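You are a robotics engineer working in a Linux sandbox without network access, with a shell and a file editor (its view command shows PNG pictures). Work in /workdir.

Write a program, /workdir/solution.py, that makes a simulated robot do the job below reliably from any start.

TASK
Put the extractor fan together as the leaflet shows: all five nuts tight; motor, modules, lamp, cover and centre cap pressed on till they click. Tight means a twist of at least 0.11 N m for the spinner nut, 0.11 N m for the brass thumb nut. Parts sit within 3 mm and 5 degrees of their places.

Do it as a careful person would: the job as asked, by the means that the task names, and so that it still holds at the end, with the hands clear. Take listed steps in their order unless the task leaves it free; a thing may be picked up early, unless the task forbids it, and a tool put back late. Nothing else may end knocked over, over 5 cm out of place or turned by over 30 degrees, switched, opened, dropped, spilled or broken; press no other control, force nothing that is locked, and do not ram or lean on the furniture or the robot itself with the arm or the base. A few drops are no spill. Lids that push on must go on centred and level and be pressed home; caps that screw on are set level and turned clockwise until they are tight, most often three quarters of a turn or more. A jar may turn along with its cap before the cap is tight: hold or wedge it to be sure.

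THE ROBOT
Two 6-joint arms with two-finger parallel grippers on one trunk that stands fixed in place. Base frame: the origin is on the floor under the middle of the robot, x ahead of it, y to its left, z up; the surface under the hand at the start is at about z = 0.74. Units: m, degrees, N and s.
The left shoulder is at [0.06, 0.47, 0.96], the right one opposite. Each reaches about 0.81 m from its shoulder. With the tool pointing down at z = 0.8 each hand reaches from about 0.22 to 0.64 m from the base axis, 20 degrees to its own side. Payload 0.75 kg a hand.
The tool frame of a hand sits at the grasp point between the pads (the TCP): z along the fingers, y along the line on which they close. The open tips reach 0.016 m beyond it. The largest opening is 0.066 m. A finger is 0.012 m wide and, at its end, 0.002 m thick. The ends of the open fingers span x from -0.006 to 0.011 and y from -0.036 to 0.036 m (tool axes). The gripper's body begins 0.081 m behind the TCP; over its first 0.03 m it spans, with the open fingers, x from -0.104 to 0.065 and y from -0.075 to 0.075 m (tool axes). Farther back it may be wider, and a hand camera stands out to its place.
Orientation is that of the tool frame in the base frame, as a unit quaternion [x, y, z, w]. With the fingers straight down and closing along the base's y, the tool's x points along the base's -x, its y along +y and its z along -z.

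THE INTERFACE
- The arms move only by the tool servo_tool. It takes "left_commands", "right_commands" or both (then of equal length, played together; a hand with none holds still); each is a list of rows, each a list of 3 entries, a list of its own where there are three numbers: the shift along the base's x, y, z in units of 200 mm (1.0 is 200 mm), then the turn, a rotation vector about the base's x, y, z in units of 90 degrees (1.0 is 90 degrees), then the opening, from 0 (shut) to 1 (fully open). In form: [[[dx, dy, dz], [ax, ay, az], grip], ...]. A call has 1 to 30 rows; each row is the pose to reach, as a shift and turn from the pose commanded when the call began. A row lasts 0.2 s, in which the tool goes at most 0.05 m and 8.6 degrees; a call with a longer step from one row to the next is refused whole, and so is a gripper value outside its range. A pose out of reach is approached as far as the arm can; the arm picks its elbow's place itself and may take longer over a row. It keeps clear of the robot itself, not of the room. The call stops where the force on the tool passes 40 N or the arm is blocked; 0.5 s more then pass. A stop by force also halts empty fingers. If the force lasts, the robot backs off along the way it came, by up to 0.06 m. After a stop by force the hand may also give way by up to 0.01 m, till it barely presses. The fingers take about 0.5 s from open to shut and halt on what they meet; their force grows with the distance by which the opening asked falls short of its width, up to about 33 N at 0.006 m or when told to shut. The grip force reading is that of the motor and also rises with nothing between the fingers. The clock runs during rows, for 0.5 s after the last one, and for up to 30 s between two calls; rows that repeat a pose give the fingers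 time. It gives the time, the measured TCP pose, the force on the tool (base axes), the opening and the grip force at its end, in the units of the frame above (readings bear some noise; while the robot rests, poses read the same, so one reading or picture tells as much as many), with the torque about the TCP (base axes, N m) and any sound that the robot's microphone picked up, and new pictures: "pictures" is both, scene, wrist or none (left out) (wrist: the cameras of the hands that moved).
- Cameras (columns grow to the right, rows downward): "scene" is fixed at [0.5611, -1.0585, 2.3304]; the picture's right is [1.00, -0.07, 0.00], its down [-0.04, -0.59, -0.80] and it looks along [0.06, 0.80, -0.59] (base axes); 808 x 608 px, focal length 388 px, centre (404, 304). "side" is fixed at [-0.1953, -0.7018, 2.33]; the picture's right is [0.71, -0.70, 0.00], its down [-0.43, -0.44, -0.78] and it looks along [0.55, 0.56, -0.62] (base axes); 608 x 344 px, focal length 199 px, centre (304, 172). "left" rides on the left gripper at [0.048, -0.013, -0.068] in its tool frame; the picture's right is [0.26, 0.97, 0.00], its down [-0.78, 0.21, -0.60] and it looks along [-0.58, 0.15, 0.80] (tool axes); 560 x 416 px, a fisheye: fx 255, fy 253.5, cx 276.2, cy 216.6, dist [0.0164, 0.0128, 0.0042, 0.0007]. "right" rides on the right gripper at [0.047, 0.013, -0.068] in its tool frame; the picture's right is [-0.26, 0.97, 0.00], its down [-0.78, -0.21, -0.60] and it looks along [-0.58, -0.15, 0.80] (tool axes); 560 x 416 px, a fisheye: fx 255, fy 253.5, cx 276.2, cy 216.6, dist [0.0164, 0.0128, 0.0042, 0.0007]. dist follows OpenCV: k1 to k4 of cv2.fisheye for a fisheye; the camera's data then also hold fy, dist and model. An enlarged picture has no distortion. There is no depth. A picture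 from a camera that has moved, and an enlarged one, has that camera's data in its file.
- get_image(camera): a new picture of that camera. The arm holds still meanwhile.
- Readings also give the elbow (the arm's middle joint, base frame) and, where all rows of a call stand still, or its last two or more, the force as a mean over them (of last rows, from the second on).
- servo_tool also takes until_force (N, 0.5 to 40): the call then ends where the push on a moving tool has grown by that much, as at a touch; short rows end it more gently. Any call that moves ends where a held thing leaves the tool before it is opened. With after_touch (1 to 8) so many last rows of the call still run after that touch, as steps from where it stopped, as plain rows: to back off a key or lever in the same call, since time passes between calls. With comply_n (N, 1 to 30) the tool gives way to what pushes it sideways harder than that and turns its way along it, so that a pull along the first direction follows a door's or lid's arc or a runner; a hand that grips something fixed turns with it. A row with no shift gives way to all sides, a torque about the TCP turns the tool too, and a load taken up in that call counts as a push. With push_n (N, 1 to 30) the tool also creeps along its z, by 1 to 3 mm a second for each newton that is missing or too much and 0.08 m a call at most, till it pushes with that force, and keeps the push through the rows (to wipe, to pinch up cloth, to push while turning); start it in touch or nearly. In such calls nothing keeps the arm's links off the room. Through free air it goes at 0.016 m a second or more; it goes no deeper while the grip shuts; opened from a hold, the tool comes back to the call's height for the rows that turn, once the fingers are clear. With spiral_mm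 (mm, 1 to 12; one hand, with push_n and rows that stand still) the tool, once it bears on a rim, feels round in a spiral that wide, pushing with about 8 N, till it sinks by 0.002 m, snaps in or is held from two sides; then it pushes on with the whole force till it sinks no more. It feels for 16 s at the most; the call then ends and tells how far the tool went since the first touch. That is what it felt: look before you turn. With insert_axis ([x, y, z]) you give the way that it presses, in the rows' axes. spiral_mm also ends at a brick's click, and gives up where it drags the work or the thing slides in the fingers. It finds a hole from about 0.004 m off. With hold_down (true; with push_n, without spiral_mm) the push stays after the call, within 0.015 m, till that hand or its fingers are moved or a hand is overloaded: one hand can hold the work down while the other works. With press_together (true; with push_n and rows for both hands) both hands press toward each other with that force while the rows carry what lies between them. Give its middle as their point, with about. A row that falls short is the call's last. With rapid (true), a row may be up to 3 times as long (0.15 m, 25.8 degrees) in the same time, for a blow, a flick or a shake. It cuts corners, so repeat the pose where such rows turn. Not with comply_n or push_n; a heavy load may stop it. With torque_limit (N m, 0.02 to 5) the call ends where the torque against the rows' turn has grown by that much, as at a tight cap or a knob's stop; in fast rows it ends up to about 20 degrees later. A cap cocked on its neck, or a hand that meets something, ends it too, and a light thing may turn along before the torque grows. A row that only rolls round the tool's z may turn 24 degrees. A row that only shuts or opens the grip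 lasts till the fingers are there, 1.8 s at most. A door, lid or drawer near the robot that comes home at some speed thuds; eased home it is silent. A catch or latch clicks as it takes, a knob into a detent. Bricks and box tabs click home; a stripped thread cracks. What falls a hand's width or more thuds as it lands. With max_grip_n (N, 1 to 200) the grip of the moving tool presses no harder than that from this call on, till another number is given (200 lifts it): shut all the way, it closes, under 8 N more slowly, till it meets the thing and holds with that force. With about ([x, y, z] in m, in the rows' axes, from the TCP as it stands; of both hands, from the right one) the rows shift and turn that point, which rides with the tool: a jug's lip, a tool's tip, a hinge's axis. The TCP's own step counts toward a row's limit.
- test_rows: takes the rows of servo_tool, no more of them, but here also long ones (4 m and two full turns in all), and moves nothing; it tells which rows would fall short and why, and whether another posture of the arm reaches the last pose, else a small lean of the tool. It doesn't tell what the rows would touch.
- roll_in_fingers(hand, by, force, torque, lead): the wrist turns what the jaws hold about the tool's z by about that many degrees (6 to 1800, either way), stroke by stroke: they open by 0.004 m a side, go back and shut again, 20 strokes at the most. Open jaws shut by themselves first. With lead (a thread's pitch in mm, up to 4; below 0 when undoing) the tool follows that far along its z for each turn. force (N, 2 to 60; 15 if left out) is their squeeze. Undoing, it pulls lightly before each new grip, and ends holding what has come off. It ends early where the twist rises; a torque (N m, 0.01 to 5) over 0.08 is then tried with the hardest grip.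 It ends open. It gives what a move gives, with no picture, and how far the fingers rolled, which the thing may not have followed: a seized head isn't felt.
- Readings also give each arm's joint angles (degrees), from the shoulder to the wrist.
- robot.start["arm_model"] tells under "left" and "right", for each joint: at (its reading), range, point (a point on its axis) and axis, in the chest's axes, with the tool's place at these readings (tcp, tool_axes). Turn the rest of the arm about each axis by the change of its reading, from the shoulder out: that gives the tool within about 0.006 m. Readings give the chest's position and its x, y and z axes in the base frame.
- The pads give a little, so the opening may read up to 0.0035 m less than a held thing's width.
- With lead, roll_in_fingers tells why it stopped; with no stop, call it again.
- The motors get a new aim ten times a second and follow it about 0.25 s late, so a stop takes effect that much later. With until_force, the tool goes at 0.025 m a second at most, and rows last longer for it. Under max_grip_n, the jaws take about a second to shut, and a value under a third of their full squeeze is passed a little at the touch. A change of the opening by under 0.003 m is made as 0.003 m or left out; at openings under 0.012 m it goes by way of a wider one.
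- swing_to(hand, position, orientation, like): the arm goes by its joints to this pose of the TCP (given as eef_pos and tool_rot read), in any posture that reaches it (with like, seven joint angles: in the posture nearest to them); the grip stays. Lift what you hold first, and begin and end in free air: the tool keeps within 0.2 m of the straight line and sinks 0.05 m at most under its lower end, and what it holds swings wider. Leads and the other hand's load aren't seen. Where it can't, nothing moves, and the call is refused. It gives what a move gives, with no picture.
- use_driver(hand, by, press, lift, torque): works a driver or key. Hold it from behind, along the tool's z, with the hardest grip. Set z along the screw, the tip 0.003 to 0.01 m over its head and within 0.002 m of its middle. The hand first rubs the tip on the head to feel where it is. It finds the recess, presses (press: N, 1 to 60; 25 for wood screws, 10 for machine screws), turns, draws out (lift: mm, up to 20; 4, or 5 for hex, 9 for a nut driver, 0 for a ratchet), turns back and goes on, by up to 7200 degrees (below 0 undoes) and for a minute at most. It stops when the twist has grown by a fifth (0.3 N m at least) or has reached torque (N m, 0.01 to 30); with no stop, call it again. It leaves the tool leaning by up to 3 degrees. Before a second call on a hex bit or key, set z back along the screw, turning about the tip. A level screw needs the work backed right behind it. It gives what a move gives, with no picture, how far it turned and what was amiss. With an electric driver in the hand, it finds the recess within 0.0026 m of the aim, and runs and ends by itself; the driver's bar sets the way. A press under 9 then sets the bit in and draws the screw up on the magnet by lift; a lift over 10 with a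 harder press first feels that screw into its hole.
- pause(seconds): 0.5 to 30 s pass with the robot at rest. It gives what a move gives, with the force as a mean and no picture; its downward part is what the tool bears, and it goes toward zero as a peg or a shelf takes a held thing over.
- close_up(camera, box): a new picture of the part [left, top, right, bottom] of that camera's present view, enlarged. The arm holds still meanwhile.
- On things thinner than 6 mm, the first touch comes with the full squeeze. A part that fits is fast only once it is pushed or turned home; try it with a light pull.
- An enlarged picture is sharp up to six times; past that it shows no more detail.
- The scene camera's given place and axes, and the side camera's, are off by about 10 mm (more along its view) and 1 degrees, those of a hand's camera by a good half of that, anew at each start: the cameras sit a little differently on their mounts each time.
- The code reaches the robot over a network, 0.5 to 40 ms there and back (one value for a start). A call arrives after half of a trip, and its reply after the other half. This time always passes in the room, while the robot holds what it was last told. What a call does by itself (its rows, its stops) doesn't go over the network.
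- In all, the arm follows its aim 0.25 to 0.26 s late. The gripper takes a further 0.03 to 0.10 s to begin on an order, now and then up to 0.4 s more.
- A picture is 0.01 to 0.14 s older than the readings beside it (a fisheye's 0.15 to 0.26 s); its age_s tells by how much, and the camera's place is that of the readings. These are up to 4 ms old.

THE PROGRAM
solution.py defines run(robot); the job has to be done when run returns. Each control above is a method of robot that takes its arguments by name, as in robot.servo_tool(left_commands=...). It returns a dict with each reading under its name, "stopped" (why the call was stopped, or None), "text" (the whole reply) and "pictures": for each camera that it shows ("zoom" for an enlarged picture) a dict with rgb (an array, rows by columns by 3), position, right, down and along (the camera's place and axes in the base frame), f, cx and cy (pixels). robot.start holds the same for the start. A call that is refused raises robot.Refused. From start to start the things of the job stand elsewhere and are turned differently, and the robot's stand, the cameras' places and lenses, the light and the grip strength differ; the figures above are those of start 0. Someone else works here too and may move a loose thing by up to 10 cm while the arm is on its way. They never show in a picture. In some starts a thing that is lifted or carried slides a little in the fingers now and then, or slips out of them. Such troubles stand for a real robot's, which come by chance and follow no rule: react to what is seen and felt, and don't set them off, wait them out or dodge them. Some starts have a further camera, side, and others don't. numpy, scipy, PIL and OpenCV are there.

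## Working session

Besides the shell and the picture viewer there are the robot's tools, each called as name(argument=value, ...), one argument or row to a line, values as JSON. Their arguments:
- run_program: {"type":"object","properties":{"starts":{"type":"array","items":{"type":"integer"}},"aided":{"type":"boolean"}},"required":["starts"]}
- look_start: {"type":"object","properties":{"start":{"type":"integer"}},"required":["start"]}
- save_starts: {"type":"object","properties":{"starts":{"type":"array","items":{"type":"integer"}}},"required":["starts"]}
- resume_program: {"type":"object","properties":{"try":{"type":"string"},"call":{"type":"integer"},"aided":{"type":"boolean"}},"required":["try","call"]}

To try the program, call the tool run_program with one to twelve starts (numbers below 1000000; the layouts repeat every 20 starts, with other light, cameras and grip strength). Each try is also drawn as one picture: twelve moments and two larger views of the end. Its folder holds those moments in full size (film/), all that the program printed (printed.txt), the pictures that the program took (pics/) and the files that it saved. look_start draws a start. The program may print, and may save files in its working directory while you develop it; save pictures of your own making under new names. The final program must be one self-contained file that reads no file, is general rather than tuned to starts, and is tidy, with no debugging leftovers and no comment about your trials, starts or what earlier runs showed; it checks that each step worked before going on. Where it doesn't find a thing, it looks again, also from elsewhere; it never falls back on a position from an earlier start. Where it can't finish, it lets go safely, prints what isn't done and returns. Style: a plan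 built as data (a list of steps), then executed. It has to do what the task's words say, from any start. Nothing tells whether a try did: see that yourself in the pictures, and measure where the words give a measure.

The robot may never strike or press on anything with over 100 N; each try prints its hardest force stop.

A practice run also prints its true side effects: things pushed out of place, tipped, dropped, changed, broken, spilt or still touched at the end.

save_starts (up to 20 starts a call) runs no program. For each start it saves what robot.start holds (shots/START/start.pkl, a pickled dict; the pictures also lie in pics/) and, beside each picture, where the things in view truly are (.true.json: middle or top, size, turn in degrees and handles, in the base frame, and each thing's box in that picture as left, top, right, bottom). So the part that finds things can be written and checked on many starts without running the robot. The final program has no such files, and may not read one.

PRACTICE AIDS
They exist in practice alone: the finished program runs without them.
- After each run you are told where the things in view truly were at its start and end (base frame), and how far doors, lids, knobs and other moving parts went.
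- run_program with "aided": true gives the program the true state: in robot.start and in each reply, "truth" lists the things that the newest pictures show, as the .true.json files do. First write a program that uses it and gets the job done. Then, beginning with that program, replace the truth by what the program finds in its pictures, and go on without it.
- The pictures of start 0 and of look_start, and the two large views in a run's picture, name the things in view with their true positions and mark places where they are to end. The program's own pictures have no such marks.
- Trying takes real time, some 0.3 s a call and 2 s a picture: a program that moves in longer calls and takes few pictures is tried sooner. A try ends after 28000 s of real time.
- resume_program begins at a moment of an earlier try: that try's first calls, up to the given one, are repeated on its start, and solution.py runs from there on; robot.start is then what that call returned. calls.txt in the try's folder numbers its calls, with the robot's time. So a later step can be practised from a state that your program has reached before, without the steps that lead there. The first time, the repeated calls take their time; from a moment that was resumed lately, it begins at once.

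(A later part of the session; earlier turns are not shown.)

```bash
cd /workdir; cat src/s5_motion.py src/s6_hands.py dev/h.py dev/e8.py dev/x.py dev/b.sh
```

```text
# ------------------------------------------------------------------------------ free movement

class Terrain:
    """A height map of the things on the table."""

    CORNER, CELL, CELLS = np.array([100.0, -860.0]), 2.0, (440, 860)

    def __init__(self, things):
        heights = np.full(self.CELLS, TABLE, np.float32)
        for shape, pose in things:
            points = apply(pose, shape.skin)
            gapless = np.full(self.CELLS, TABLE, np.float32)
            np.maximum.at(gapless, self._cells(points), points[:, 2])
            size = int(np.ceil(shape.spacing / self.CELL)) | 1
            heights = np.maximum(heights, cv2.morphologyEx(gapless, cv2.MORPH_CLOSE, np.ones((size, size))))
        self.heights = heights
        self.near = cv2.dilate(heights, cv2.getStructuringElement(cv2.MORPH_ELLIPSE, (3, 3)))
        self.far = cv2.dilate(heights, cv2.getStructuringElement(cv2.MORPH_ELLIPSE, (13, 13)))

    def _cells(self, points):
        cells = ((points[..., :2] - self.CORNER) / self.CELL).astype(int)
        return np.clip(cells[..., 0], 0, self.CELLS[0] - 1), np.clip(cells[..., 1], 0, self.CELLS[1] - 1)

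    def height(self, points):
        return self.heights[self._cells(points)]

    def gap(self, poses, points, wide=False):
        """For each pose, how far its lowest point stays above what is under or close beside it."""
        points = apply(poses, points)
        return (points[..., 2] - (self.far if wide else self.near)[self._cells(points)]).min(-1)

    def room(self, poses, opening, wide=False):
        """For each tool pose, the gap under the hand."""
        fingers, body = hand_points(round(opening))
        return np.minimum(self.gap(poses, fingers, wide), self.gap(poses, body, True) - 4)


@lru_cache(maxsize=None)
def hand_points(opening):
    """Points on the fingers and on the rest of the hand, in the tool frame."""
    fingers, body = Shape(5.0), Shape(19.0)
    for side in (-1, 1):
        fingers.block(finger_wedge(opening, side))
        body.box((-12, 12), side * (opening / 2 + np.array([12, 26])), (-81, -40))
    body.box((35, 62), (-30, 30), (-81, -66))
    body.box((-100, 62), (-72, 72), (-111, -81))
    wrist = Shape(45.0)
    wrist.box((-85, 70), (-60, 60), (-250, -111))
    return np.unique(fingers.skin.round(1), axis=0), np.unique(np.r_[body.skin, wrist.skin].round(1), axis=0)


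def route(arm, goal, terrain, margin=14.0):
    """The lowest way to a tool pose that goes up, across and down clear of the terrain, as joint angles."""
    start = arm.tool()
    for level in min(start[2, 3], goal[2, 3]) + np.arange(0, 320, 12):
        above = [move(z=max(0, level - pose[2, 3])) @ pose for pose in (start, goal)]
        first, last = arm.solve(np.array(above))
        samples = np.linspace(first, last, int(np.abs(last - first).max() / (1.5 * DEG)) + 2)
        poses = arm.tool(samples)
        gaps = terrain.room(poses, max(arm.grip, arm.width()), wide=True)
        if arm.load:
            part, held = arm.load
            gaps = np.minimum(gaps, terrain.gap(poses @ held, part.kind.hull, wide=True))
        if gaps.min() < margin or np.isinf(strain(last)):
            continue
        pace = np.maximum(length(np.diff(poses[:, :3, 3], axis=0)) / 36,
                          length(to_vector(inverse(poses[:-1]) @ poses[1:])[:, 3:]) / (6.5 * DEG))
        legs = [np.linspace(first, last, int(pace.max() * len(pace)) + 2)[1:]]
        if above[0][2, 3] > start[2, 3] + 1:
            legs.insert(0, np.r_[arm.straight(start, above[0], 22), [first]])
        if above[1][2, 3] > goal[2, 3] + 1:
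            legs.append(np.r_[[last], arm.straight(above[1], goal, 22)])
        return np.concatenate(legs)
    return None


def travel(arm, goal, terrain):
    path = route(arm, goal, terrain)
    if path is None:
        raise Trouble(f"the {arm.name} hand has no free way")
    arm.follow(path)


def effort(arm, poses):
    """The cost of going to each of the tool poses: an awkward posture and a long way both count."""
    joints = arm.solve(poses)
    return strain(joints) + np.abs(joints - arm.joints()) @ [0.2, 0.2, 0.2, 0.2, 0.2, 0.12]


def viewpoints(arm, point, distance, bearings, slants, rolls):
    """Tool poses that show a point clear of the fingers, from the given bearings and slants off the vertical."""
    sight = move(*arm.mount()[:3, 3]) @ turn("y", -15 * DEG) @ turn("x", -4 * DEG * arm.side)
    bearing, slant, roll = lattice(bearings, slants, rolls).T
    eyes = move(*point) @ turn("z", bearing) @ turn("y", slant) @ turn("z", roll - bearing) @ move(z=distance)
    return eyes @ DOWN @ inverse(sight)


def go_to_best(arm, poses, costs, terrain, margin=14.0):
    """Travels to the cheapest of the tool poses that is free and can be reached; returns its index."""
    costs = costs + effort(arm, poses)
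    order = np.argsort(costs)[:np.isfinite(costs).sum()]
    for batch in np.array_split(order, len(order) // 60 + 1):
        for index in batch[terrain.room(poses[batch], max(arm.grip, arm.width()), wide=True) > margin][:4]:
            if route(arm, poses[index], terrain) is not None:
                travel(arm, poses[index], terrain)
                return index
    raise Trouble(f"the {arm.name} hand cannot get there")


def park(arm, terrain):
    poses = arm.shoulder @ move(220, -30 * arm.side, 30) @ turn("z", np.arange(-90, 91, 30) * DEG) @ DOWN
    if length(arm.tool()[:3, 3] - poses[0, :3, 3]) > 60:
        go_to_best(arm, poses, 0.0, terrain)


# -------------------------------------------------------------------------------- calibration

ERROR_SPREAD = np.r_[[1.5 * DEG] * 6, [4.0] * 3, [0.15 * DEG] * 3, [6.0] * 3, [0.6 * DEG] * 3]


def whitener(match, millimetres, degrees):
    """Scales a match's pose error to units of its spread, allowing for what the pictures cannot tell."""
    floor = np.diag(np.square([millimetres] * 3 + [degrees * DEG] * 3))
    return np.linalg.cholesky(inverse(inverse(match.information + 1e-4 * np.eye(6)) + floor)).T


def calibrate(arm, finger_sights, housing_sights, housing=None):
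    """Fits the arm's errors to matches in its camera's frame. Returns the housing's pose and each sight's misfit."""
    joints = np.array([angles for angles, _ in housing_sights]).reshape(-1, 6)
    matches = finger_sights + [match for _, match in housing_sights]
    seen = inverse(np.array([match.pose for match in matches]))
    scales = np.array([whitener(match, 0.3, 0.3) for match in finger_sights]
                      + [whitener(match, 0.15, 0.06) for _, match in housing_sights])

    def housing_pose(values):
        return move(values[18], values[19], TABLE) @ turn("z", values[20])

    def misfits(values):
        mount = arm.mount(values[:18])
        expected = [inverse(mount)] * len(finger_sights)
        if len(joints):
            expected += list(inverse(arm.tool(joints, values[:18]) @ mount) @ housing_pose(values))
        return (scales @ to_vector(seen @ np.array(expected))[..., None])[..., 0]

    spreads = np.r_[ERROR_SPREAD, (1e3, 1e3, 1e3) if housing is None else (0.5, 0.5, 0.2 * DEG)]
    if housing is None:
        housing = arm.tool(joints[-1]) @ arm.mount() @ matches[-1].pose if len(joints) else np.eye(4)
    centre = np.r_[np.zeros(18), housing[:2, 3], heading(housing)]
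    values = np.r_[arm.errors, centre[18:]]
    for tolerance in (1e3, 1e3, 30, 10, 5, 5):
        misfit = misfits(values)
        weight = 1 / np.sqrt(1 + np.square(length(misfit) / tolerance))[:, None]
        jacobian = np.array([((misfits(values + step) - misfit) * weight).ravel() for step in 1e-5 * np.eye(21)]).T / 1e-5
        values = values - np.linalg.solve(jacobian.T @ jacobian + np.diag(spreads ** -2.0),
                                          jacobian.T @ (misfit * weight).ravel() + (values - centre) / spreads ** 2)
    arm.errors = values[:18]
    return housing_pose(values), length(misfits(values))[len(finger_sights):]


def in_camera(view, match):
    return Match(inverse(view.pose) @ match.pose, match.score, match.information)


def sight_fingers(arm, opening, reach):
    """Where the camera sees its own fingers, or None."""
    arm.set_grip(opening, rest=3)
    tool = arm.tool()
    view = arm.look(tool[:3, 3], 62)
    view.screens = []
    shape = fingers_shape(round(arm.width()))
    offsets = lattice(*[spread(-reach, reach, 2.0)] * 3)
    poses = [sweep(view, shape, [tool], part, 2.0, 1)[0] for part in np.array_split(offsets, 6)]
    match = max((fit([view], shape, pose, 3.0, (pose, [9, 9, 9] + [0.02] * 3)) for pose in poses), key=lambda m: m.score)
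    return in_camera(view, match) if match.score > 0.3 else None


def search_housing(view, centre, radius):
    """Looks for the housing at any heading within radius of a point of the table."""
    found = []
    for x, y, _ in disc(radius, 90.0):
        poses = move(centre[0] + x, centre[1] + y, TABLE) @ turn("z", around(45))
        found += sweep(view, HOUSING, poses, disc(66, 6.0), 6.0, 2, samples=150)
    rough = sorted((fit([view], HOUSING, pose, 8.0) for pose in found), key=lambda match: -match.score)
    return best_fit([view], HOUSING, [match.pose @ turn("z", angle) for match in rough[:2] for angle in (0, -0.05, 0.05)], 8.0)


def refind_housing(view, pose, radius):
    """Fits the housing where it is expected, then within radius of there, then anywhere near."""
    match = fit([view], HOUSING, pose, 4.0)
    if match.score < HOUSING_SEEN:
        poses = pose @ turn("z", np.arange(-6, 7, 2) * DEG)
        match = best_fit([view], HOUSING, sweep(view, HOUSING, poses, disc(radius, 2.5, (-6, 0, 6)), 2.5, 4, 200), 5.0)
    if match.score < HOUSING_SEEN:
        match = max(match, search_housing(view, pose[:3, 3], 95), key=lambda found: found.score)
    return jiggle([view], HOUSING, match, 3.5, HOUSING_SEEN)


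HOUSING_SEEN = 0.5


# ----------------------------------------------------------------------------------- handling

@dataclass(eq=False)
class Part:
    kind: Kind
    pose: np.ndarray = None     # where it was last seen
    seat: np.ndarray = None     # its pose in the housing's frame once it is in place


@dataclass
class Grasps:
    """Ways to hold a kind of part: tool poses in its frame, with width, pitch off its axis and height above the best."""
    poses: np.ndarray
    widths: np.ndarray
    pitches: np.ndarray
    lifts: np.ndarray


PAD = move(z=FINGERTIP - 3)


@lru_cache(maxsize=None)
def grasps_of(kind):
    if kind in (SENSOR, TIMER, COVER):
        sides = [(90 * DEG + k * np.pi / 2, kind.widths[k % 2]) for k in range(4) if kind.widths[k % 2]]
    else:
        sides = [(angle, kind.widths[0]) for angle in around(20)]
    side, pitch, lift = lattice(np.arange(len(sides)), np.array([-44, -36, -28, -20, -10, 0, 10, 20, 28, 36, 44]) * DEG, [0, 3]).T
    azimuth, width = np.array(sides)[side.astype(int)].T
    pad = inverse(PAD @ move(x=np.where(pitch == 0, 0, 2.5)))
    return Grasps(move(z=kind.tips + 3 + lift) @ turn("z", azimuth) @ turn("y", pitch) @ DOWN @ pad, width, pitch, lift)


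def hand_costs(arm, poses, openings, terrain, least=0.8):
    """How awkward it is to put the open hand at each pose; infinite where it cannot go or would touch something."""
    costs = strain(arm.solve(poses))
    for way_in in (poses @ move(z=-STANDOFF), move(z=70) @ poses):
        costs += 0.3 * strain(arm.solve(way_in))
    openings = np.minimum(np.broadcast_to(openings, costs.shape), WIDEST)
    for opening in np.unique(openings):
        some = np.flatnonzero(np.isfinite(costs) & (openings == opening))
        for batch in np.array_split(some, len(some) // 400 + 1):
            fingers, body = hand_points(round(opening))
            tight, loose = terrain.gap(poses[batch], fingers), terrain.gap(poses[batch], body, True)
            costs[batch] += np.where((tight < least) | (loose < 3), np.inf, np.clip(1 - loose / 20, 0, 1))
            costs[batch] += np.clip(-terrain.gap(poses[batch], fingers, True) / 10, 0, 0.6)
    return costs


STANDOFF = 38.0


def miss(arm, goal, tip):
    """Shift and turn, in the base's axes, that a point of the hand lacks from where a tool pose would put it."""
    now, wanted = arm.tool() @ tip, goal @ tip
    return np.r_[wanted[:3, 3] - now[:3, 3], to_vector(wanted @ inverse(now))[3:]]


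def settle(arm, goal, tip, sideways, upright, tries=6):
    """Brings a point of the hand down to within the given distances of its place. Returns the distance sideways."""
    for _ in range(tries):
        error = miss(arm, goal, tip)[:3]
        if length(error[:2]) < sideways and abs(error[2]) < upright:
            break
        error[2] = 0.6 * error[2] if error[2] < 0 else error[2] * (error[2] > upright)
        arm.shift(error, tip)
    return length(miss(arm, goal, tip)[:2])


def glide(arm, goal, step=12.0):
    """Moves the hand along a straight line."""
    arm.follow(arm.straight(arm.tool(), goal, step))


# ---- dev harness
import pickle, time, sys
np.set_printoptions(precision=2, suppress=True, linewidth=200)
FR=[]; VIEWS=[]
_look0=Arm.look
def _look1(s,point,radius):
    v=_look0(s,point,radius); VIEWS.append(dict(n=s.link.count,arm=s.name,joints=s.joints(),pose=v.pose,tool=s.tool(),width=s.width(),point=point,f=v.focal,centre=v.centre,truth=s.link.readings.get('truth'))); return v
Arm.look=_look1
_call0=Link.call
def _call1(s,name,**k):
    s.count=getattr(s,'count',0)+1; return _call0(s,name,**k)
Link.call=_call1
def dump(**k): pickle.dump(dict(FR=FR,VIEWS=VIEWS,**k),open('log.pkl','wb'))
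def overlay(view,items,name):
    im=cv2.resize(view.rgb,None,fx=2,fy=2,interpolation=cv2.INTER_CUBIC)
    for shape,pose in items:
        for p in (view.edges(shape,pose)[1]+.5)*2-.5: cv2.circle(im,tuple(int(c) for c in np.rint(p*16)),16,(255,0,255),-1,cv2.LINE_AA,4)
    if name: cv2.imwrite(name,im[...,::-1])
    return im
def run(robot):
    link=Link(robot); arms=[Arm(link,n) for n in('left','right')]
    wall=Shape(4.0); wall.box((590,800),(-300,400),(0,270))
    low=Shape(4.0); low.box((230,600),(-650,650),(0,80))
    terrain=Terrain([(wall,move(z=TABLE)),(low,move(z=TABLE))]); H=None; S={}
    try:
      park(arms[1],terrain)
      for arm in arms:
        t0=time.process_time()
        centre=np.array([440,0,770.]) if H is None else H[:3,3]+[0,0,30]
        home=np.arctan2(*(arm.shoulder[:3,3]-centre)[1::-1])
        P=viewpoints(arm,centre,400,[home],np.arange(10,40,5)*DEG,around(24))
        go_to_best(arm,P,lean(P),terrain)
        fs=[]
        for w,reach in((24,16),(66,5)):
            m=sight_fingers(arm,w,reach); print('finger',m and round(m.score,2),end=' ')
            if m: fs.append(m); calibrate(arm,fs,[])
        print(arm.errors[12:15],arm.errors[15:]/DEG)
        v=arm.look(centre,230); m=search_housing(v,centre,130) if H is None else refind_housing(v,H,50)
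        print('housing',round(m.score,2),m.pose[:3,3],round(heading(m.pose)/DEG,1),round(lean(m.pose)/DEG,1),'cpu',round(time.process_time()-t0,1)); overlay(v,[(HOUSING,m.pose)],arm.name+'.png')
        hs=[(arm.joints(),in_camera(v,m))]; tie=H
        H,mis=calibrate(arm,fs,hs,tie)
        for dist,bear,slant,roll in ((260,0,25,0),(230,50,35,-50),(230,-50,35,60),(200,0,12,100),(300,0,45,-20),(220,0,15,-100)):
            centre=H[:3,3]+[0,0,30]; home=np.arctan2(*(arm.shoulder[:3,3]-centre)[1::-1])
            db,ds,dr=np.arange(-30,31,15),np.arange(-10,21,5),np.arange(-45,46,15)
            P=viewpoints(arm,centre,dist,home+(bear+db)*DEG,(slant+ds)*DEG,home+np.pi+(roll+dr)*DEG)
            go_to_best(arm,P,np.square(lattice(db,ds,dr)/[30,15,40]).sum(1),terrain)
            v=arm.look(centre,135); m=refind_housing(v,H,25); d=to_vector(inverse(H)@m.pose)
            print(' view %.2f'%m.score,d[:3],d[3:]/DEG)
            if m.score>HOUSING_SEEN: hs.append((arm.joints(),in_camera(v,m))); H,mis=calibrate(arm,fs,hs,tie)
        print(arm.name,'mis',mis,H[:3,3],round(heading(H)/DEG,1),arm.errors[:6]/DEG,arm.errors[6:9],'cpu',round(time.process_time()-t0,1)); S[arm.name]=(arm.errors,H,fs,hs)
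        for x,y in ((440,110),(440,290),(440,470),(330,290)):
            c=np.array([x,y*arm.side,750.]); home=np.arctan2(*(arm.shoulder[:3,3]-c)[1::-1])
            P=viewpoints(arm,c,330,[home],np.arange(5,40,5)*DEG,home+np.pi+np.array([-90,90])*DEG)
            go_to_best(arm,P,np.repeat(np.arange(7)*.15,2),terrain); arm.look(c,240)
        park(arm,terrain)
    finally: dump(S={k:v[:2] for k,v in S.items()})
# ---- experiment helpers (start 0)
import json
NAMES={'fan motor':MOTOR,'impeller':IMPELLER,'spinner nut':SPINNER,'pilot lamp':LAMP,'humidity sensor':SENSOR,'timer module':TIMER,'terminal cover':COVER,'fan grille':GRILLE,'brass thumb nut':NUT,'brass centre cap':CAP}
class W: pass
def setup(robot):
    w=W(); w.link=Link(robot) if 'arm_model' in robot.start and 'left' in robot.start.get('pictures',{}) and robot.start['clock']<.1 else None
    if w.link is None:
        w=pickle.load(open(STATE,'rb')); w.link.robot=robot; w.link.readings.update({k:v for k,v in robot.start.items() if k!='pictures'})
        for p in w.parts: p.kind=[k for k in NAMES.values() if k.name==p.kind][0]
        return w
    w.arms=[Arm(w.link,n) for n in('left','right')]; S=pickle.load(open('/workdir/runs/011_start0/log.pkl','rb'))['S']
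    for a in w.arms: a.errors=S[a.name][0]
    w.H=S['left'][1]; w.parts=[]; w.boards=[]; w.off=move(*w.H[:2,3])@turn('z',-.5*DEG)@move(-442,27)
    return w
def save(w,name):
    r=w.link.robot; w.link.robot=None; ks=[p.kind for p in w.parts]
    for p in w.parts: p.kind=p.kind.name
    pickle.dump(w,open(name+'.pkl','wb')); w.link.robot=r
    for p,k in zip(w.parts,ks): p.kind=k
    print('SAVED',name,'call',w.link.count)
WALL=Shape(4.0); WALL.block(np.r_[lattice([630,820],[-160,270],[0]),lattice([722,728],[-160,270],[265])])
def terrain(w,skip=None):
    return Terrain([(WALL,move(z=TABLE))]+[(HOUSING,w.H)]*(skip!='H')+[(BOARD,b) for b in w.boards]+[(p.kind.shape,p.pose if p.seat is None else w.H@p.seat) for p in w.parts if p is not skip])
def say(arm,tag):
    r=arm.link.readings; extra={k:v for k,v in r.items() if not k.startswith(('left_','right_','chest','arm_m','pict','text','truth','clock')) and v}
    for k in extra: del r[k]
    print('  ',tag,'F',r[arm.name+'_wrist_force'],'w',round(arm.width(),1),extra)
def tr(w,name):
    r=w.link.call('get_image',camera='scene'); T={t['name']:t for t in r['truth']}
    for t in r['truth']:
        if t['name'] in name or t['name']=='fan housing': print('   truth',t['name'],t['centre'],t['yaw'],t.get('tilt'))
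def close_look(w,arm,p):
    c=p.kind.middle(p.pose); home=np.arctan2(*(arm.shoulder[:3,3]-c)[1::-1]); vs=[]
    for db in(-50,50):
        P=viewpoints(arm,c,130+p.kind.radius,[home+db*DEG],np.arange(20,45,5)*DEG,around(12)); go_to_best(arm,P,0.,terrain(w)); v=arm.look(c,p.kind.radius+25); vs.append(v)
        if len(vs)==1:
            tl=[np.eye(4)]+[turn('z',a)@turn('x',t*DEG)@turn('z',-a) for a in around(8) for t in(12,25)]
            m=best_fit(vs,p.kind.shape,sweep(v,p.kind.shape,move(*p.pose[:3,3])@np.array(tl)@move(*-p.pose[:3,3])@p.pose,disc(14,1.2,(-4,0)),1.2,4),3.)
    m=fit(vs,p.kind.shape,m.pose,3.); p.pose=m.pose; print(p.kind.name,'seen %.2f'%m.score,m.pose[:3,3],'lean %.1f'%(lean(m.pose)/DEG))
def grab(w,arm,goal,width,T):
    arm.grip=min(WIDEST,width+13); travel(arm,goal@move(z=-STANDOFF),T); glide(arm,goal@move(z=-6)); settle(arm,goal,PAD,1.0,1.0); e=miss(arm,goal,PAD)
    arm.set_grip(0,rest=4); say(arm,'grip miss %s'%e[:3])
def pick(w,arm,p,seat,pitch=0):
    g=grasps_of(p.kind); ok=np.flatnonzero((abs(g.pitches)<=pitch*DEG+1e-6)&(g.lifts==0)); T=terrain(w,p)
    c=hand_costs(arm,p.pose@g.poses[ok],g.widths[ok]+13,T)+abs(g.pitches[ok])*2
    spins=p.kind.spins if p.kind is not IMPELLER else MOTOR.spins
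    G=products(w.H@seat@spins,g.poses[ok]); c2=hand_costs(arm,G,np.tile(g.widths[ok],len(spins))+8,T).reshape(len(spins),-1)
    c=c+c2.min(0)+effort(arm,p.pose@g.poses[ok]); i=c.argmin(); print('  cost %.2f pitch %.0f'%(c[i],g.pitches[ok[i]]/DEG)); assert np.isfinite(c[i])
    grab(w,arm,p.pose@g.poses[ok[i]],g.widths[ok[i]],terrain(w)); held=inverse(arm.tool())@p.pose; held[1,3]=0 if abs(held[1,2])<.2 else held[1,3]; arm.load=(p,held)
    return spins[c2[:,i].argmin()]
def hover(w,arm,p,seat,entry,off=(0,0)):
    held=arm.load[1]; T=terrain(w,p); travel(arm,move(z=entry+12)@w.H@seat@inverse(held),T)
    t=arm.tool(); v=arm.look((t@held)[:3,3]+[0,0,0],max(55,p.kind.radius+15))
    prior=(t@held,[2,2,2,.05,.05,.05]); m=best_fit([v],p.kind.shape,sweep(v,p.kind.shape,[t@held],lattice(*[spread(-4,4,1.)]*3),1.,1)+[t@held],2.5,prior)
    v.screens+=[(p.kind.shape,m.pose)]+[(q.kind.shape,w.H@q.seat) for q in w.parts if q.seat is not None]
    h=refind_housing(v,w.H,8); d=to_vector(inverse(w.H)@h.pose); dh=to_vector(inverse(held)@inverse(t)@m.pose)
    print('  hover part %.2f'%m.score,dh[:3],dh[3:]/DEG,'housing %.2f'%h.score,d[:3],d[3:]/DEG); v.screens=v.screens[:1]
    overlay(v,[(p.kind.shape,m.pose),(HOUSING,h.pose)],'hover_%s.png'%p.kind.name.split()[-1])
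    held=inverse(t)@m.pose; arm.load=(p,held); w.H=h.pose; S=w.H@seat
    if p.kind.symmetry in(0,5): S=S@turn('z',heading(inverse(S)@m.pose))
    goal=move(*off)@S@inverse(held); glide(arm,move(z=entry+5)@goal,4); settle(arm,move(z=entry+2)@goal,held,.4,1.5,6); rel(w,arm,seat,'aligned'); return goal
def rel(w,arm,seat,tag):
    d=inverse(w.H@seat)@arm.tool()@arm.load[1]; say(arm,'%s %s lean %.1f'%(tag,d[:3,3],lean(d)/DEG))
def still(arm,n=3,**k):
    r=arm.link.call('servo_tool',**{arm.name+'_commands':[[[0,0,0],[0,0,0],arm.grip/WIDEST]]*n},**k); return r
def release(w,arm,p,seat):
    arm.set_grip(arm.width()+12); arm.load=None; p.seat=seat; glide(arm,move(z=45)@arm.tool())
def check(w,arm,p):
    v=arm.look((w.H@p.seat)[:3,3]+[0,0,10],max(55,p.kind.radius+10)); base=v.screens[:]; others=[(q.kind.shape,w.H@q.seat) for q in w.parts if q.seat is not None]
    v.screens=base+others; h=refind_housing(v,w.H,8); w.H=h.pose; v.screens=base+[(HOUSING,w.H)]*(p.kind not in(MOTOR,LAMP,SENSOR,TIMER,COVER,NUT,GRILLE))
    S=w.H@p.seat; m=best_fit([v],p.kind.shape,sweep(v,p.kind.shape,S@turn('z',around(12,72*DEG) if p.kind is IMPELLER else [0]),disc(1,1,np.arange(-5,12)),1.,2),2.5); d=inverse(w.H)@m.pose
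    print('  check %.2f %.2f'%(h.score,m.score),d[:3,3],'lean %.1f'%(lean(d)/DEG)); overlay(v,[(p.kind.shape,m.pose)],'check_%s.png'%p.kind.name.split()[-1])
def part(w,kind,k=0): return [p for p in w.parts if p.kind is kind][k]
#!/bin/bash
# build: library into dev/lib.py, and solution.py = library + given dev scripts
cd /workdir; cat $(ls src/s*.py | LC_ALL=C sort) > dev/lib.py; cat dev/lib.py "$@" > solution.py; python3 -m py_compile solution.py
```

```bash
cd /workdir; cat dev/e10.py dev/e11.py; cat dev/mont.py; ls runs/014_start0 runs/018_start3; cat runs/018_start3/printed.txt | head -80; ls shots shots/0 shots/0/*; nproc; free -g
```

```text
def run(robot):
    w=setup(robot); L,R=w.arms; seen=set()
    for f in('scene','side','left','right'):
      J=json.load(open('/workdir/shots/0/pics/000_%s.true.json'%f))
      for t in J if isinstance(J,list) else J['things']:
        key=(t['name'],tuple(t['centre']))
        if key in seen: continue
        seen.add(key); P=w.off@move(*1000*np.array(t['centre']))@turn('z',t['yaw']*DEG)
        if t['name'] in NAMES: k=NAMES[t['name']]; w.parts.append(Part(k,P@move(z=-k.height/2)))
        elif 'board' in t['name']: P[2,3]=TABLE; w.boards.append(P)
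    print(len(w.parts),len(w.boards)); T=terrain(w); park(L,T); park(R,T)
    G=move(21.65,0,49)@products(turn('z',np.array([90,-90])*DEG),turn('y',np.array([-20,-10,0,10,20])*DEG))@DOWN@inverse(PAD)
    goal=move(345,0,TABLE)@turn('z',-62*DEG)@move(30,0); c=hand_costs(R,w.H@G,20,Terrain([]))+hand_costs(R,goal@G,20,Terrain([]))+lean(DOWN@G); G=G[c.argmin()]
    grab(w,R,w.H@G,7,T); glide(R,move(z=20)@R.tool()); R.follow(np.linspace(R.joints(),R.solve(move(z=20)@goal@G),16)); glide(R,move(z=-2)@goal@G,5); R.set_grip(22); glide(R,move(z=50)@R.tool()); R.set_grip(66)
    v=R.look(goal[:3,3],110); m=refind_housing(v,goal,15); w.H=m.pose; print('H %.2f'%m.score,w.H[:3,3],heading(w.H)/DEG); park(R,terrain(w))
    p=part(w,MOTOR); seat=move(DUCT_X,0,10); close_look(w,L,p); seat=seat@pick(w,L,p,seat); goal=hover(w,L,p,seat,9.7); save(w,'motor_hover')
    glide(L,goal,3); rel(w,L,seat,'down'); r=still(L,5,push_n=25); print(r['text']); rel(w,L,seat,'pushed'); tr(w,['fan motor'])
    L.lose_aim(L.trend); save(w,'motor_in')
def run(robot):
    link=Link(robot); arm=Arm(link,'left'); T=Terrain([]); park(Arm(link,'right'),T); LOG=[]
    def raw(d,w=(0,0,0),n=2):
        link.call('servo_tool',left_commands=[[list(np.array(d)/200),list(np.array(w)/90),1]]*n); LOG.append((d,w,dict(link.readings)))
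    travel(arm,move(450,470,900)@turn('z',-1.)@DOWN,T)
    f=lambda X:' '.join('%d'%round(x) for x in X)
    for ax,pre in((1,8),(0,12),(2,-25)):
        e=np.eye(3)[ax]; raw(e*pre,n=4)
        for k in range(22): raw(e*.2*np.sign(pre))
        print('t',ax,f([(l[2]['left_eef_pos'][ax]-LOG[-23][2]['left_eef_pos'][ax])*1e4 for l in LOG[-22:]]),'|F',f([l[2]['left_wrist_force'][ax] for l in LOG[-22:]]))
    for ax in(2,1):
        e=np.eye(3)[ax]; raw([0,0,0],e*4,4)
        for k in range(26): raw([0,0,0],e*.1)
        J=np.array([l[2]['left_joint angles'] for l in LOG[-27:]]); 
        for j in(4,5,6): print('r',ax,j,f((J[1:,j]-J[0,j])*10))
    pickle.dump(LOG,open('log.pkl','wb'))
import sys,glob,os
from PIL import Image,ImageDraw
def mont(files,out,cols=4,size=380,rot=0):
    rows=(len(files)+cols-1)//cols
    W=Image.new('RGB',(cols*size,rows*size))
    for i,f in enumerate(files):
        m=Image.open(f).convert('RGB').rotate(rot); s=size/max(m.size); m=m.resize((int(m.size[0]*s),int(m.size[1]*s)),Image.LANCZOS)
        ImageDraw.Draw(m).text((3,3),os.path.basename(f)[:-4],fill=(255,0,255))
        W.paste(m,((i%cols)*size,(i//cols)*size))
    W.save(out)
if __name__=='__main__':
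    mont(sys.argv[5:],sys.argv[1],int(sys.argv[2]),int(sys.argv[3]),int(sys.argv[4]))
runs/014_start0:
calls.txt
film
film.png
hover_motor.png
motor_hover.pkl
pics
printed.txt
solution.py

runs/018_start3:
calls.txt
film
film.png
pics
printed.txt
solution.py
0 [ 1.5 -0.6 -9.3] 0.5,0.2,-2.4 0.1,-0.0,-1.4 -0.1,-0.4,-0.3 -0.5,0.0,1.8 -2.0,2.6,-9.2 -1.1,1.0,-7.2 1.0,-1.1,3.2 0.2,0.4,8.6 ang 1.02 [0.31 1.38 0.79]
1 [ -0.1   0.4 -11.9] 0.5,-0.3,-4.9 0.9,0.2,-0.3 0.6,-0.2,0.9 0.2,-0.3,0.8 0.2,-0.4,0.8 0.0,-0.6,0.9 -0.6,0.1,2.0 -1.2,1.2,2.7 ang 0.88 [0.36 1.35 0.91]
2 [ -0.4  -0.8 -11.2] 0.6,-0.9,-4.0 0.4,0.6,-0.1 1.2,-2.4,-0.9 0.1,-1.1,-0.8 1.2,-1.7,-1.2 0.1,-0.1,-1.6 -0.1,0.3,-1.6 -1.2,2.4,-0.3 ang 0.63 [0.24 1.45 0.71]
3 [  0.4   1.4 -10.7] 0.0,-1.1,-3.1 0.2,-1.7,1.1 0.3,0.2,0.7 0.2,0.1,1.1 -0.5,1.1,3.4 ang 0.82 [0.29 1.46 0.83]
4 [ -1.9   0.9 -16. ] -1.3,0.0,-8.5 -0.7,0.5,-4.5 0.1,-0.4,-1.1 -1.1,1.4,-2.0 0.4,0.2,-2.3 1.5,-2.2,6.6 0.8,-1.5,4.6 0.1,0.7,5.9 ang 0.47 [0.26 0.98 0.84]
5 [  1.1   2.8 -14.5] 0.6,-0.3,-6.6 -0.4,-0.3,-2.5 -0.7,0.0,-0.4 1.6,-0.4,1.4 0.6,0.5,-0.1 -0.4,-0.2,0.1 -0.5,-0.1,0.0 -1.1,1.1,2.3 ang 0.21 [0.28 1.07 0.5 ]
6 [-0.3 -1.1 -9.8] 0.4,0.2,-3.6 0.3,0.6,-1.3 0.5,0.5,-0.5 -0.3,-0.9,1.4 1.3,-1.4,0.8 0.1,0.4,1.7 -0.9,0.8,-5.4 1.6,-3.0,4.4 ang 0.67 [0.28 1.44 1.04]
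7 [  0.5   1.  -14.4] 0.8,0.7,-5.6 -0.5,-0.0,-2.0 0.2,-0.3,-0.5 -0.2,1.1,-1.7 0.6,0.4,-1.7 1.4,-3.2,5.4 1.1,-1.5,2.8 0.1,-0.0,4.5 ang 0.27 [0.27 1.78 0.66]
8 [  0.6   0.8 -11.5] 1.6,-0.1,-4.2 1.5,-0.9,0.2 -0.1,-0.9,0.6 -0.4,0.0,0.9 1.7,-2.2,-2.5 -0.4,1.0,0.0 0.5,-0.1,-8.8 -2.4,3.4,-8.7 ang 1.38 [0.3  2.13 1.26]
9 [ -1.1   0.6 -10.8] 0.4,-0.2,-4.9 -0.4,-0.4,-1.7 -0.7,-0.3,-0.1 -1.0,1.6,-0.2 2.0,-2.4,-0.7 -1.2,1.6,-0.7 0.6,-1.6,-2.2 -1.1,3.3,-0.9 ang 1.88 [0.14 1.94 0.99]
shots/0/start.pkl

shots:
0
1
10
11
12
13
14
15
16
17
18
19
2
3
4
5
6
7
8
9

shots/0:
pics
start.pkl

shots/0/pics:
000_left.json
000_left.png
000_left.true.json
000_right.json
000_right.png
000_right.true.json
000_scene.json
000_scene.png
000_scene.true.json
000_side.json
000_side.png
000_side.true.json
2
               total        used        free      shared  buff/cache   available
Mem:               3           0           3           0           0           3
Swap:              0           0           0
```

View /workdir/start0/pics/000_scene.png

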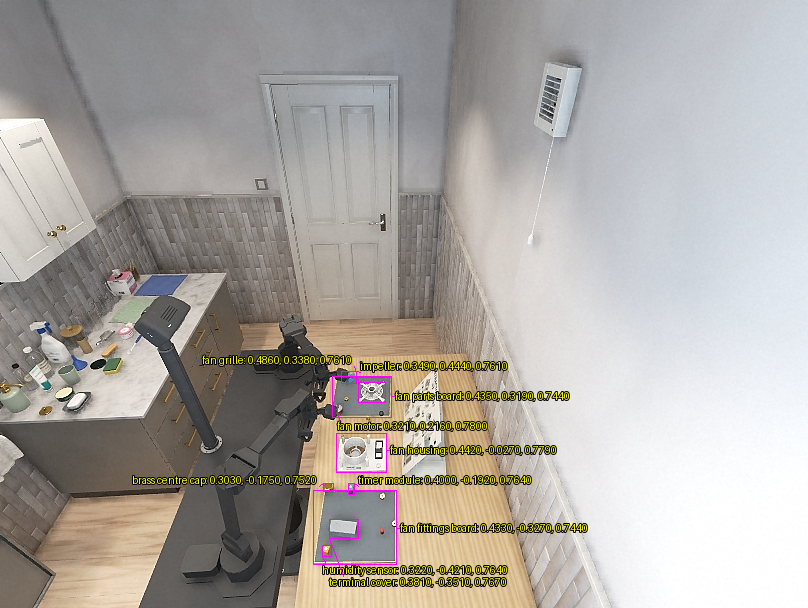

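View /workdir/runs/014_start0/hover_motor.png

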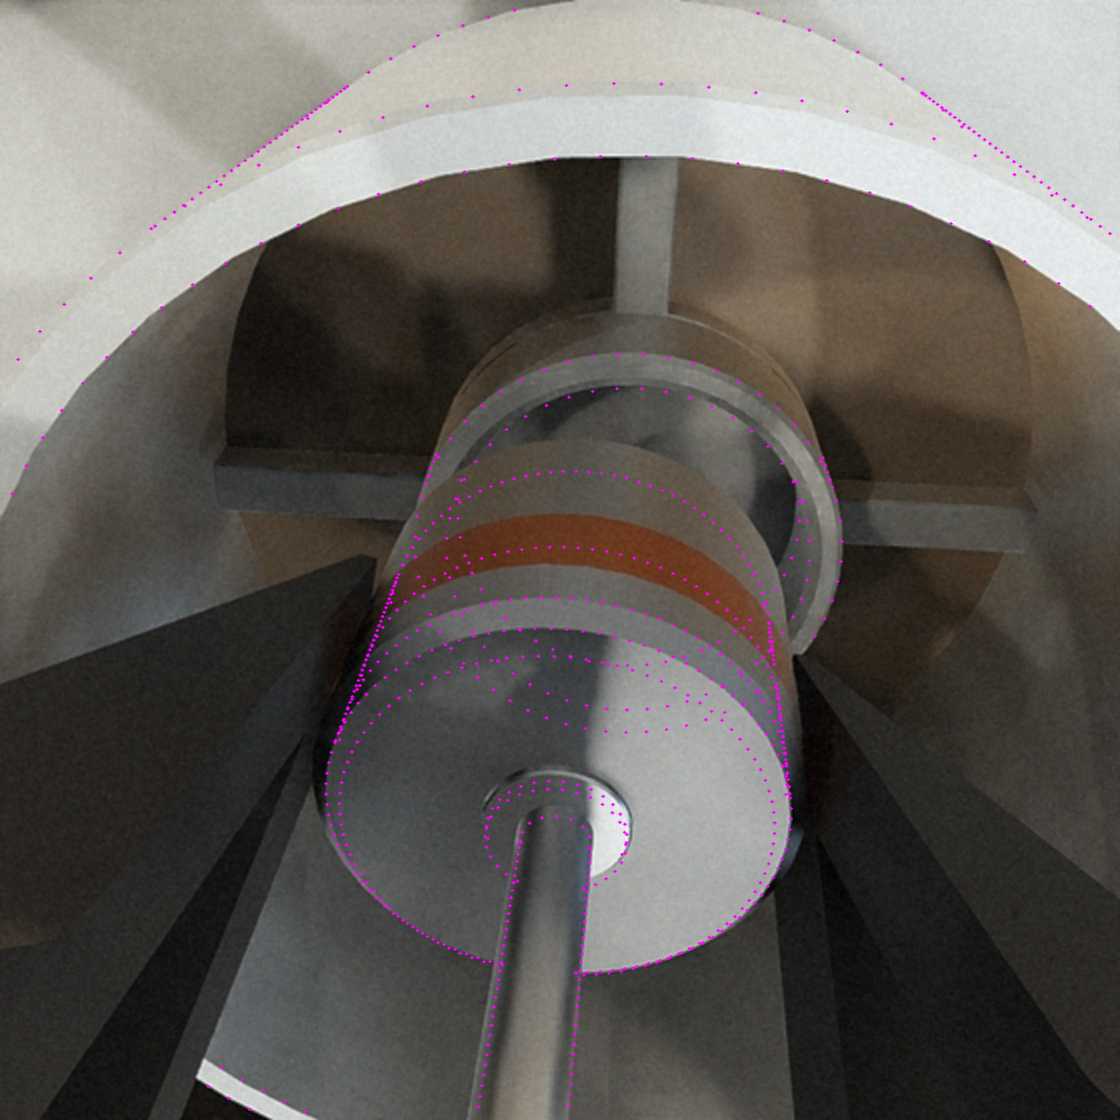

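```bash
cd /workdir; cat runs/014_start0/printed.txt | head -40; ls runs/011_start0/pics | head -60; cat shots/0/pics/000_scene.true.json | head -c 1500; cat runs/018_start3/solution.py | tail -22
```

```text
13 2
   grip miss [-3.85 -0.18 -1.54] F [-0.9, -1.4, -0.3] w 3.2 {"left joints allow a turn about the tool's z of": [240.0, -100.0], "right joints allow a turn about the tool's z of": [230.0, -120.0]}
H 0.64 [361.06 -25.05 740.28] -57.82603167872274
motor seen 0.23 [312.37 206.61 741.74] lean 3.5
  cost 1.08 pitch 0
   grip miss [ 0.31  0.39 -0.83] F [-2.4, 2.2, 4.3] w 39.4 {"right joints allow a turn about the tool's z of": [130.0, -210.0], "left joints allow a turn about the tool's z of": [200.0, -150.0]}
  hover part 0.33 [-2.32  2.38  3.73] [-1.75  1.89  0.  ] housing 0.47 [ 0.44  0.97 -0.2 ] [0.11 0.04 1.15]
   aligned [-2.49  1.62 11.41] lean 1.0 F [2.4, -2.1, 1.6] w 39.4 {"left joints allow a turn about the tool's z of": [70.0, -270.0]}
Traceback (most recent call last):
  File "solution.py", line 1110, in run
    p=part(w,MOTOR); seat=move(DUCT_X,0,10); close_look(w,L,p); seat=seat@pick(w,L,p,seat); goal=hover(w,L,p,seat,9.7); save(w,'motor_hover')
                                                                                                                        ~~~~^^^^^^^^^^^^^^^^^
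  File "solution.py", line 1039, in save
    pickle.dump(w,open(name+'.pkl','wb')); w.link.robot=r
    ~~~~~~~~~~~^^^^^^^^^^^^^^^^^^^^^^^^^^
_pickle.PicklingError: Can't pickle <class '<run_path>.W'>: import of module '<run_path>' failed
000_left.json
000_left.png
000_right.json
000_right.png
000_scene.json
000_scene.png
000_side.json
000_side.png
005_zoom.json
005_zoom.png
007_zoom.json
007_zoom.png
008_zoom.json
008_zoom.png
011_zoom.json
011_zoom.png
013_zoom.json
013_zoom.png
016_zoom.json
016_zoom.png
018_zoom.json
018_zoom.png
021_zoom.json
021_zoom.png
023_zoom.json
023_zoom.png
026_zoom.json
026_zoom.png
028_zoom.json
028_zoom.png
030_zoom.json
030_zoom.png
033_zoom.json
033_zoom.png
038_zoom.json
038_zoom.png
040_zoom.json
040_zoom.png
041_zoom.json
041_zoom.png
044_zoom.json
044_zoom.png
046_zoom.json
046_zoom.png
050_zoom.json
050_zoom.png
053_zoom.json
053_zoom.png
056_zoom.json
056_zoom.png
058_zoom.json
058_zoom.png
061_zoom.json
061_zoom.png
063_zoom.json
063_zoom.png
065_zoom.json
065_zoom.png
068_zoom.json
068_zoom.png
{"time_s": 0.0, "things": [{"name": "fan housing", "centre": [0.442, -0.027, 0.779], "size": [0.216, 0.16, 0.079], "yaw": -2.0, "tilt": 0, "foot_top_z": [0.74, 0.819], "box": [336, 433, 386, 472]}, {"name": "impeller", "centre": [0.349, 0.444, 0.761], "size": [0.085, 0.089, 0.024], "yaw": 164.0, "tilt": 0, "foot_top_z": [0.749, 0.773], "box": [341, 371, 356, 383]}, {"name": "fan grille", "centre": [0.486, 0.338, 0.761], "size": [0.134, 0.134, 0.024], "yaw": 177.0, "tilt": 0, "foot_top_z": [0.749, 0.773], "box": [358, 382, 385, 402]}, {"name": "fan motor", "centre": [0.321, 0.216, 0.78], "size": [0.04, 0.04, 0.063], "yaw": -125.0, "tilt": 0, "foot_top_z": [0.749, 0.812], "box": [337, 403, 343, 415]}, {"name": "spinner nut", "centre": [0.534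, 0.189, 0.758], "size": [0.024, 0.024, 0.018], "yaw": 126.0, "tilt": 0, "foot_top_z": [0.749, 0.767]}, {"name": "timer module", "centre": [0.4, -0.192, 0.764], "size": [0.022, 0.034, 0.03], "yaw": 178.0, "tilt": 0, "foot_top_z": [0.749, 0.778], "box": [348, 483, 354, 494]}, {"name": "humidity sensor", "centre": [0.322, -0.421, 0.764], "size": [0.022, 0.022, 0.03], "yaw": -19.0, "tilt": 0, "foot_top_z": [0.749, 0.778], "box": [322, 545, 331, 556]}, {"name": "pilot lamp", "centre": [0.528, -0.367, 0.761], "size": [0.014, 0.014, 0.024], "yaw": 161.0, "tilt": 0, "foot_top_z": [0.749, 0.773]}, {"name": "terminal cover", "centre": [0.381, -0.351, 0.767], "size": [0.042, 0.099, 0.036], "yaw": -99.0, "tilt": 0, "foot_top_z": [0.749, 0.785], "box": Arm.look=_look1
_call0=Link.call
def _call1(s,name,**k):
    s.count=getattr(s,'count',0)+1; return _call0(s,name,**k)
Link.call=_call1
def dump(**k): pickle.dump(dict(FR=FR,VIEWS=VIEWS,**k),open('log.pkl','wb'))
def overlay(view,items,name):
    im=cv2.resize(view.rgb,None,fx=2,fy=2,interpolation=cv2.INTER_CUBIC)
    for shape,pose in items:
        for p in (view.edges(shape,pose)[1]+.5)*2-.5: cv2.circle(im,tuple(int(c) for c in np.rint(p*16)),16,(255,0,255),-1,cv2.LINE_AA,4)
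    if name: cv2.imwrite(name,im[...,::-1])
    return im
def run(robot):
    link=Link(robot); arm=Arm(link,'left'); rng=np.random.default_rng(1); T=Terrain([]); tip=move(z=20); park(Arm(link,'right'),T)
    sh=Arm.shift; out=[]
    def shift(s,*a,**k): sh(s,*a,**k); out.append('%.1f,%.1f,%.1f'%tuple(miss(arm,goal,tip)[:3]))
    Arm.shift=shift
    for k in range(10):
        goal=move(rng.uniform(290,400),rng.uniform(0,120),rng.uniform(880,900))@turn('z',rng.uniform(-2,0))@DOWN
        travel(arm,move(z=50)@goal,T); glide(arm,move(z=22)@goal); goal=move(*rng.normal(0,1,2))@goal; glide(arm,move(z=10)@goal,6); out.clear(); e=miss(arm,goal,tip)
        settle(arm,goal,tip,.3,1.2,7); a=length(miss(arm,goal,tip)[3:])/DEG; arm.shift(np.r_[miss(arm,goal,tip)[:2],-4],tip)
        print(k,e[:3].round(1),' '.join(out),'ang %.2f'%a,np.ptp(arm.play,axis=0)[:3]/DEG)
```

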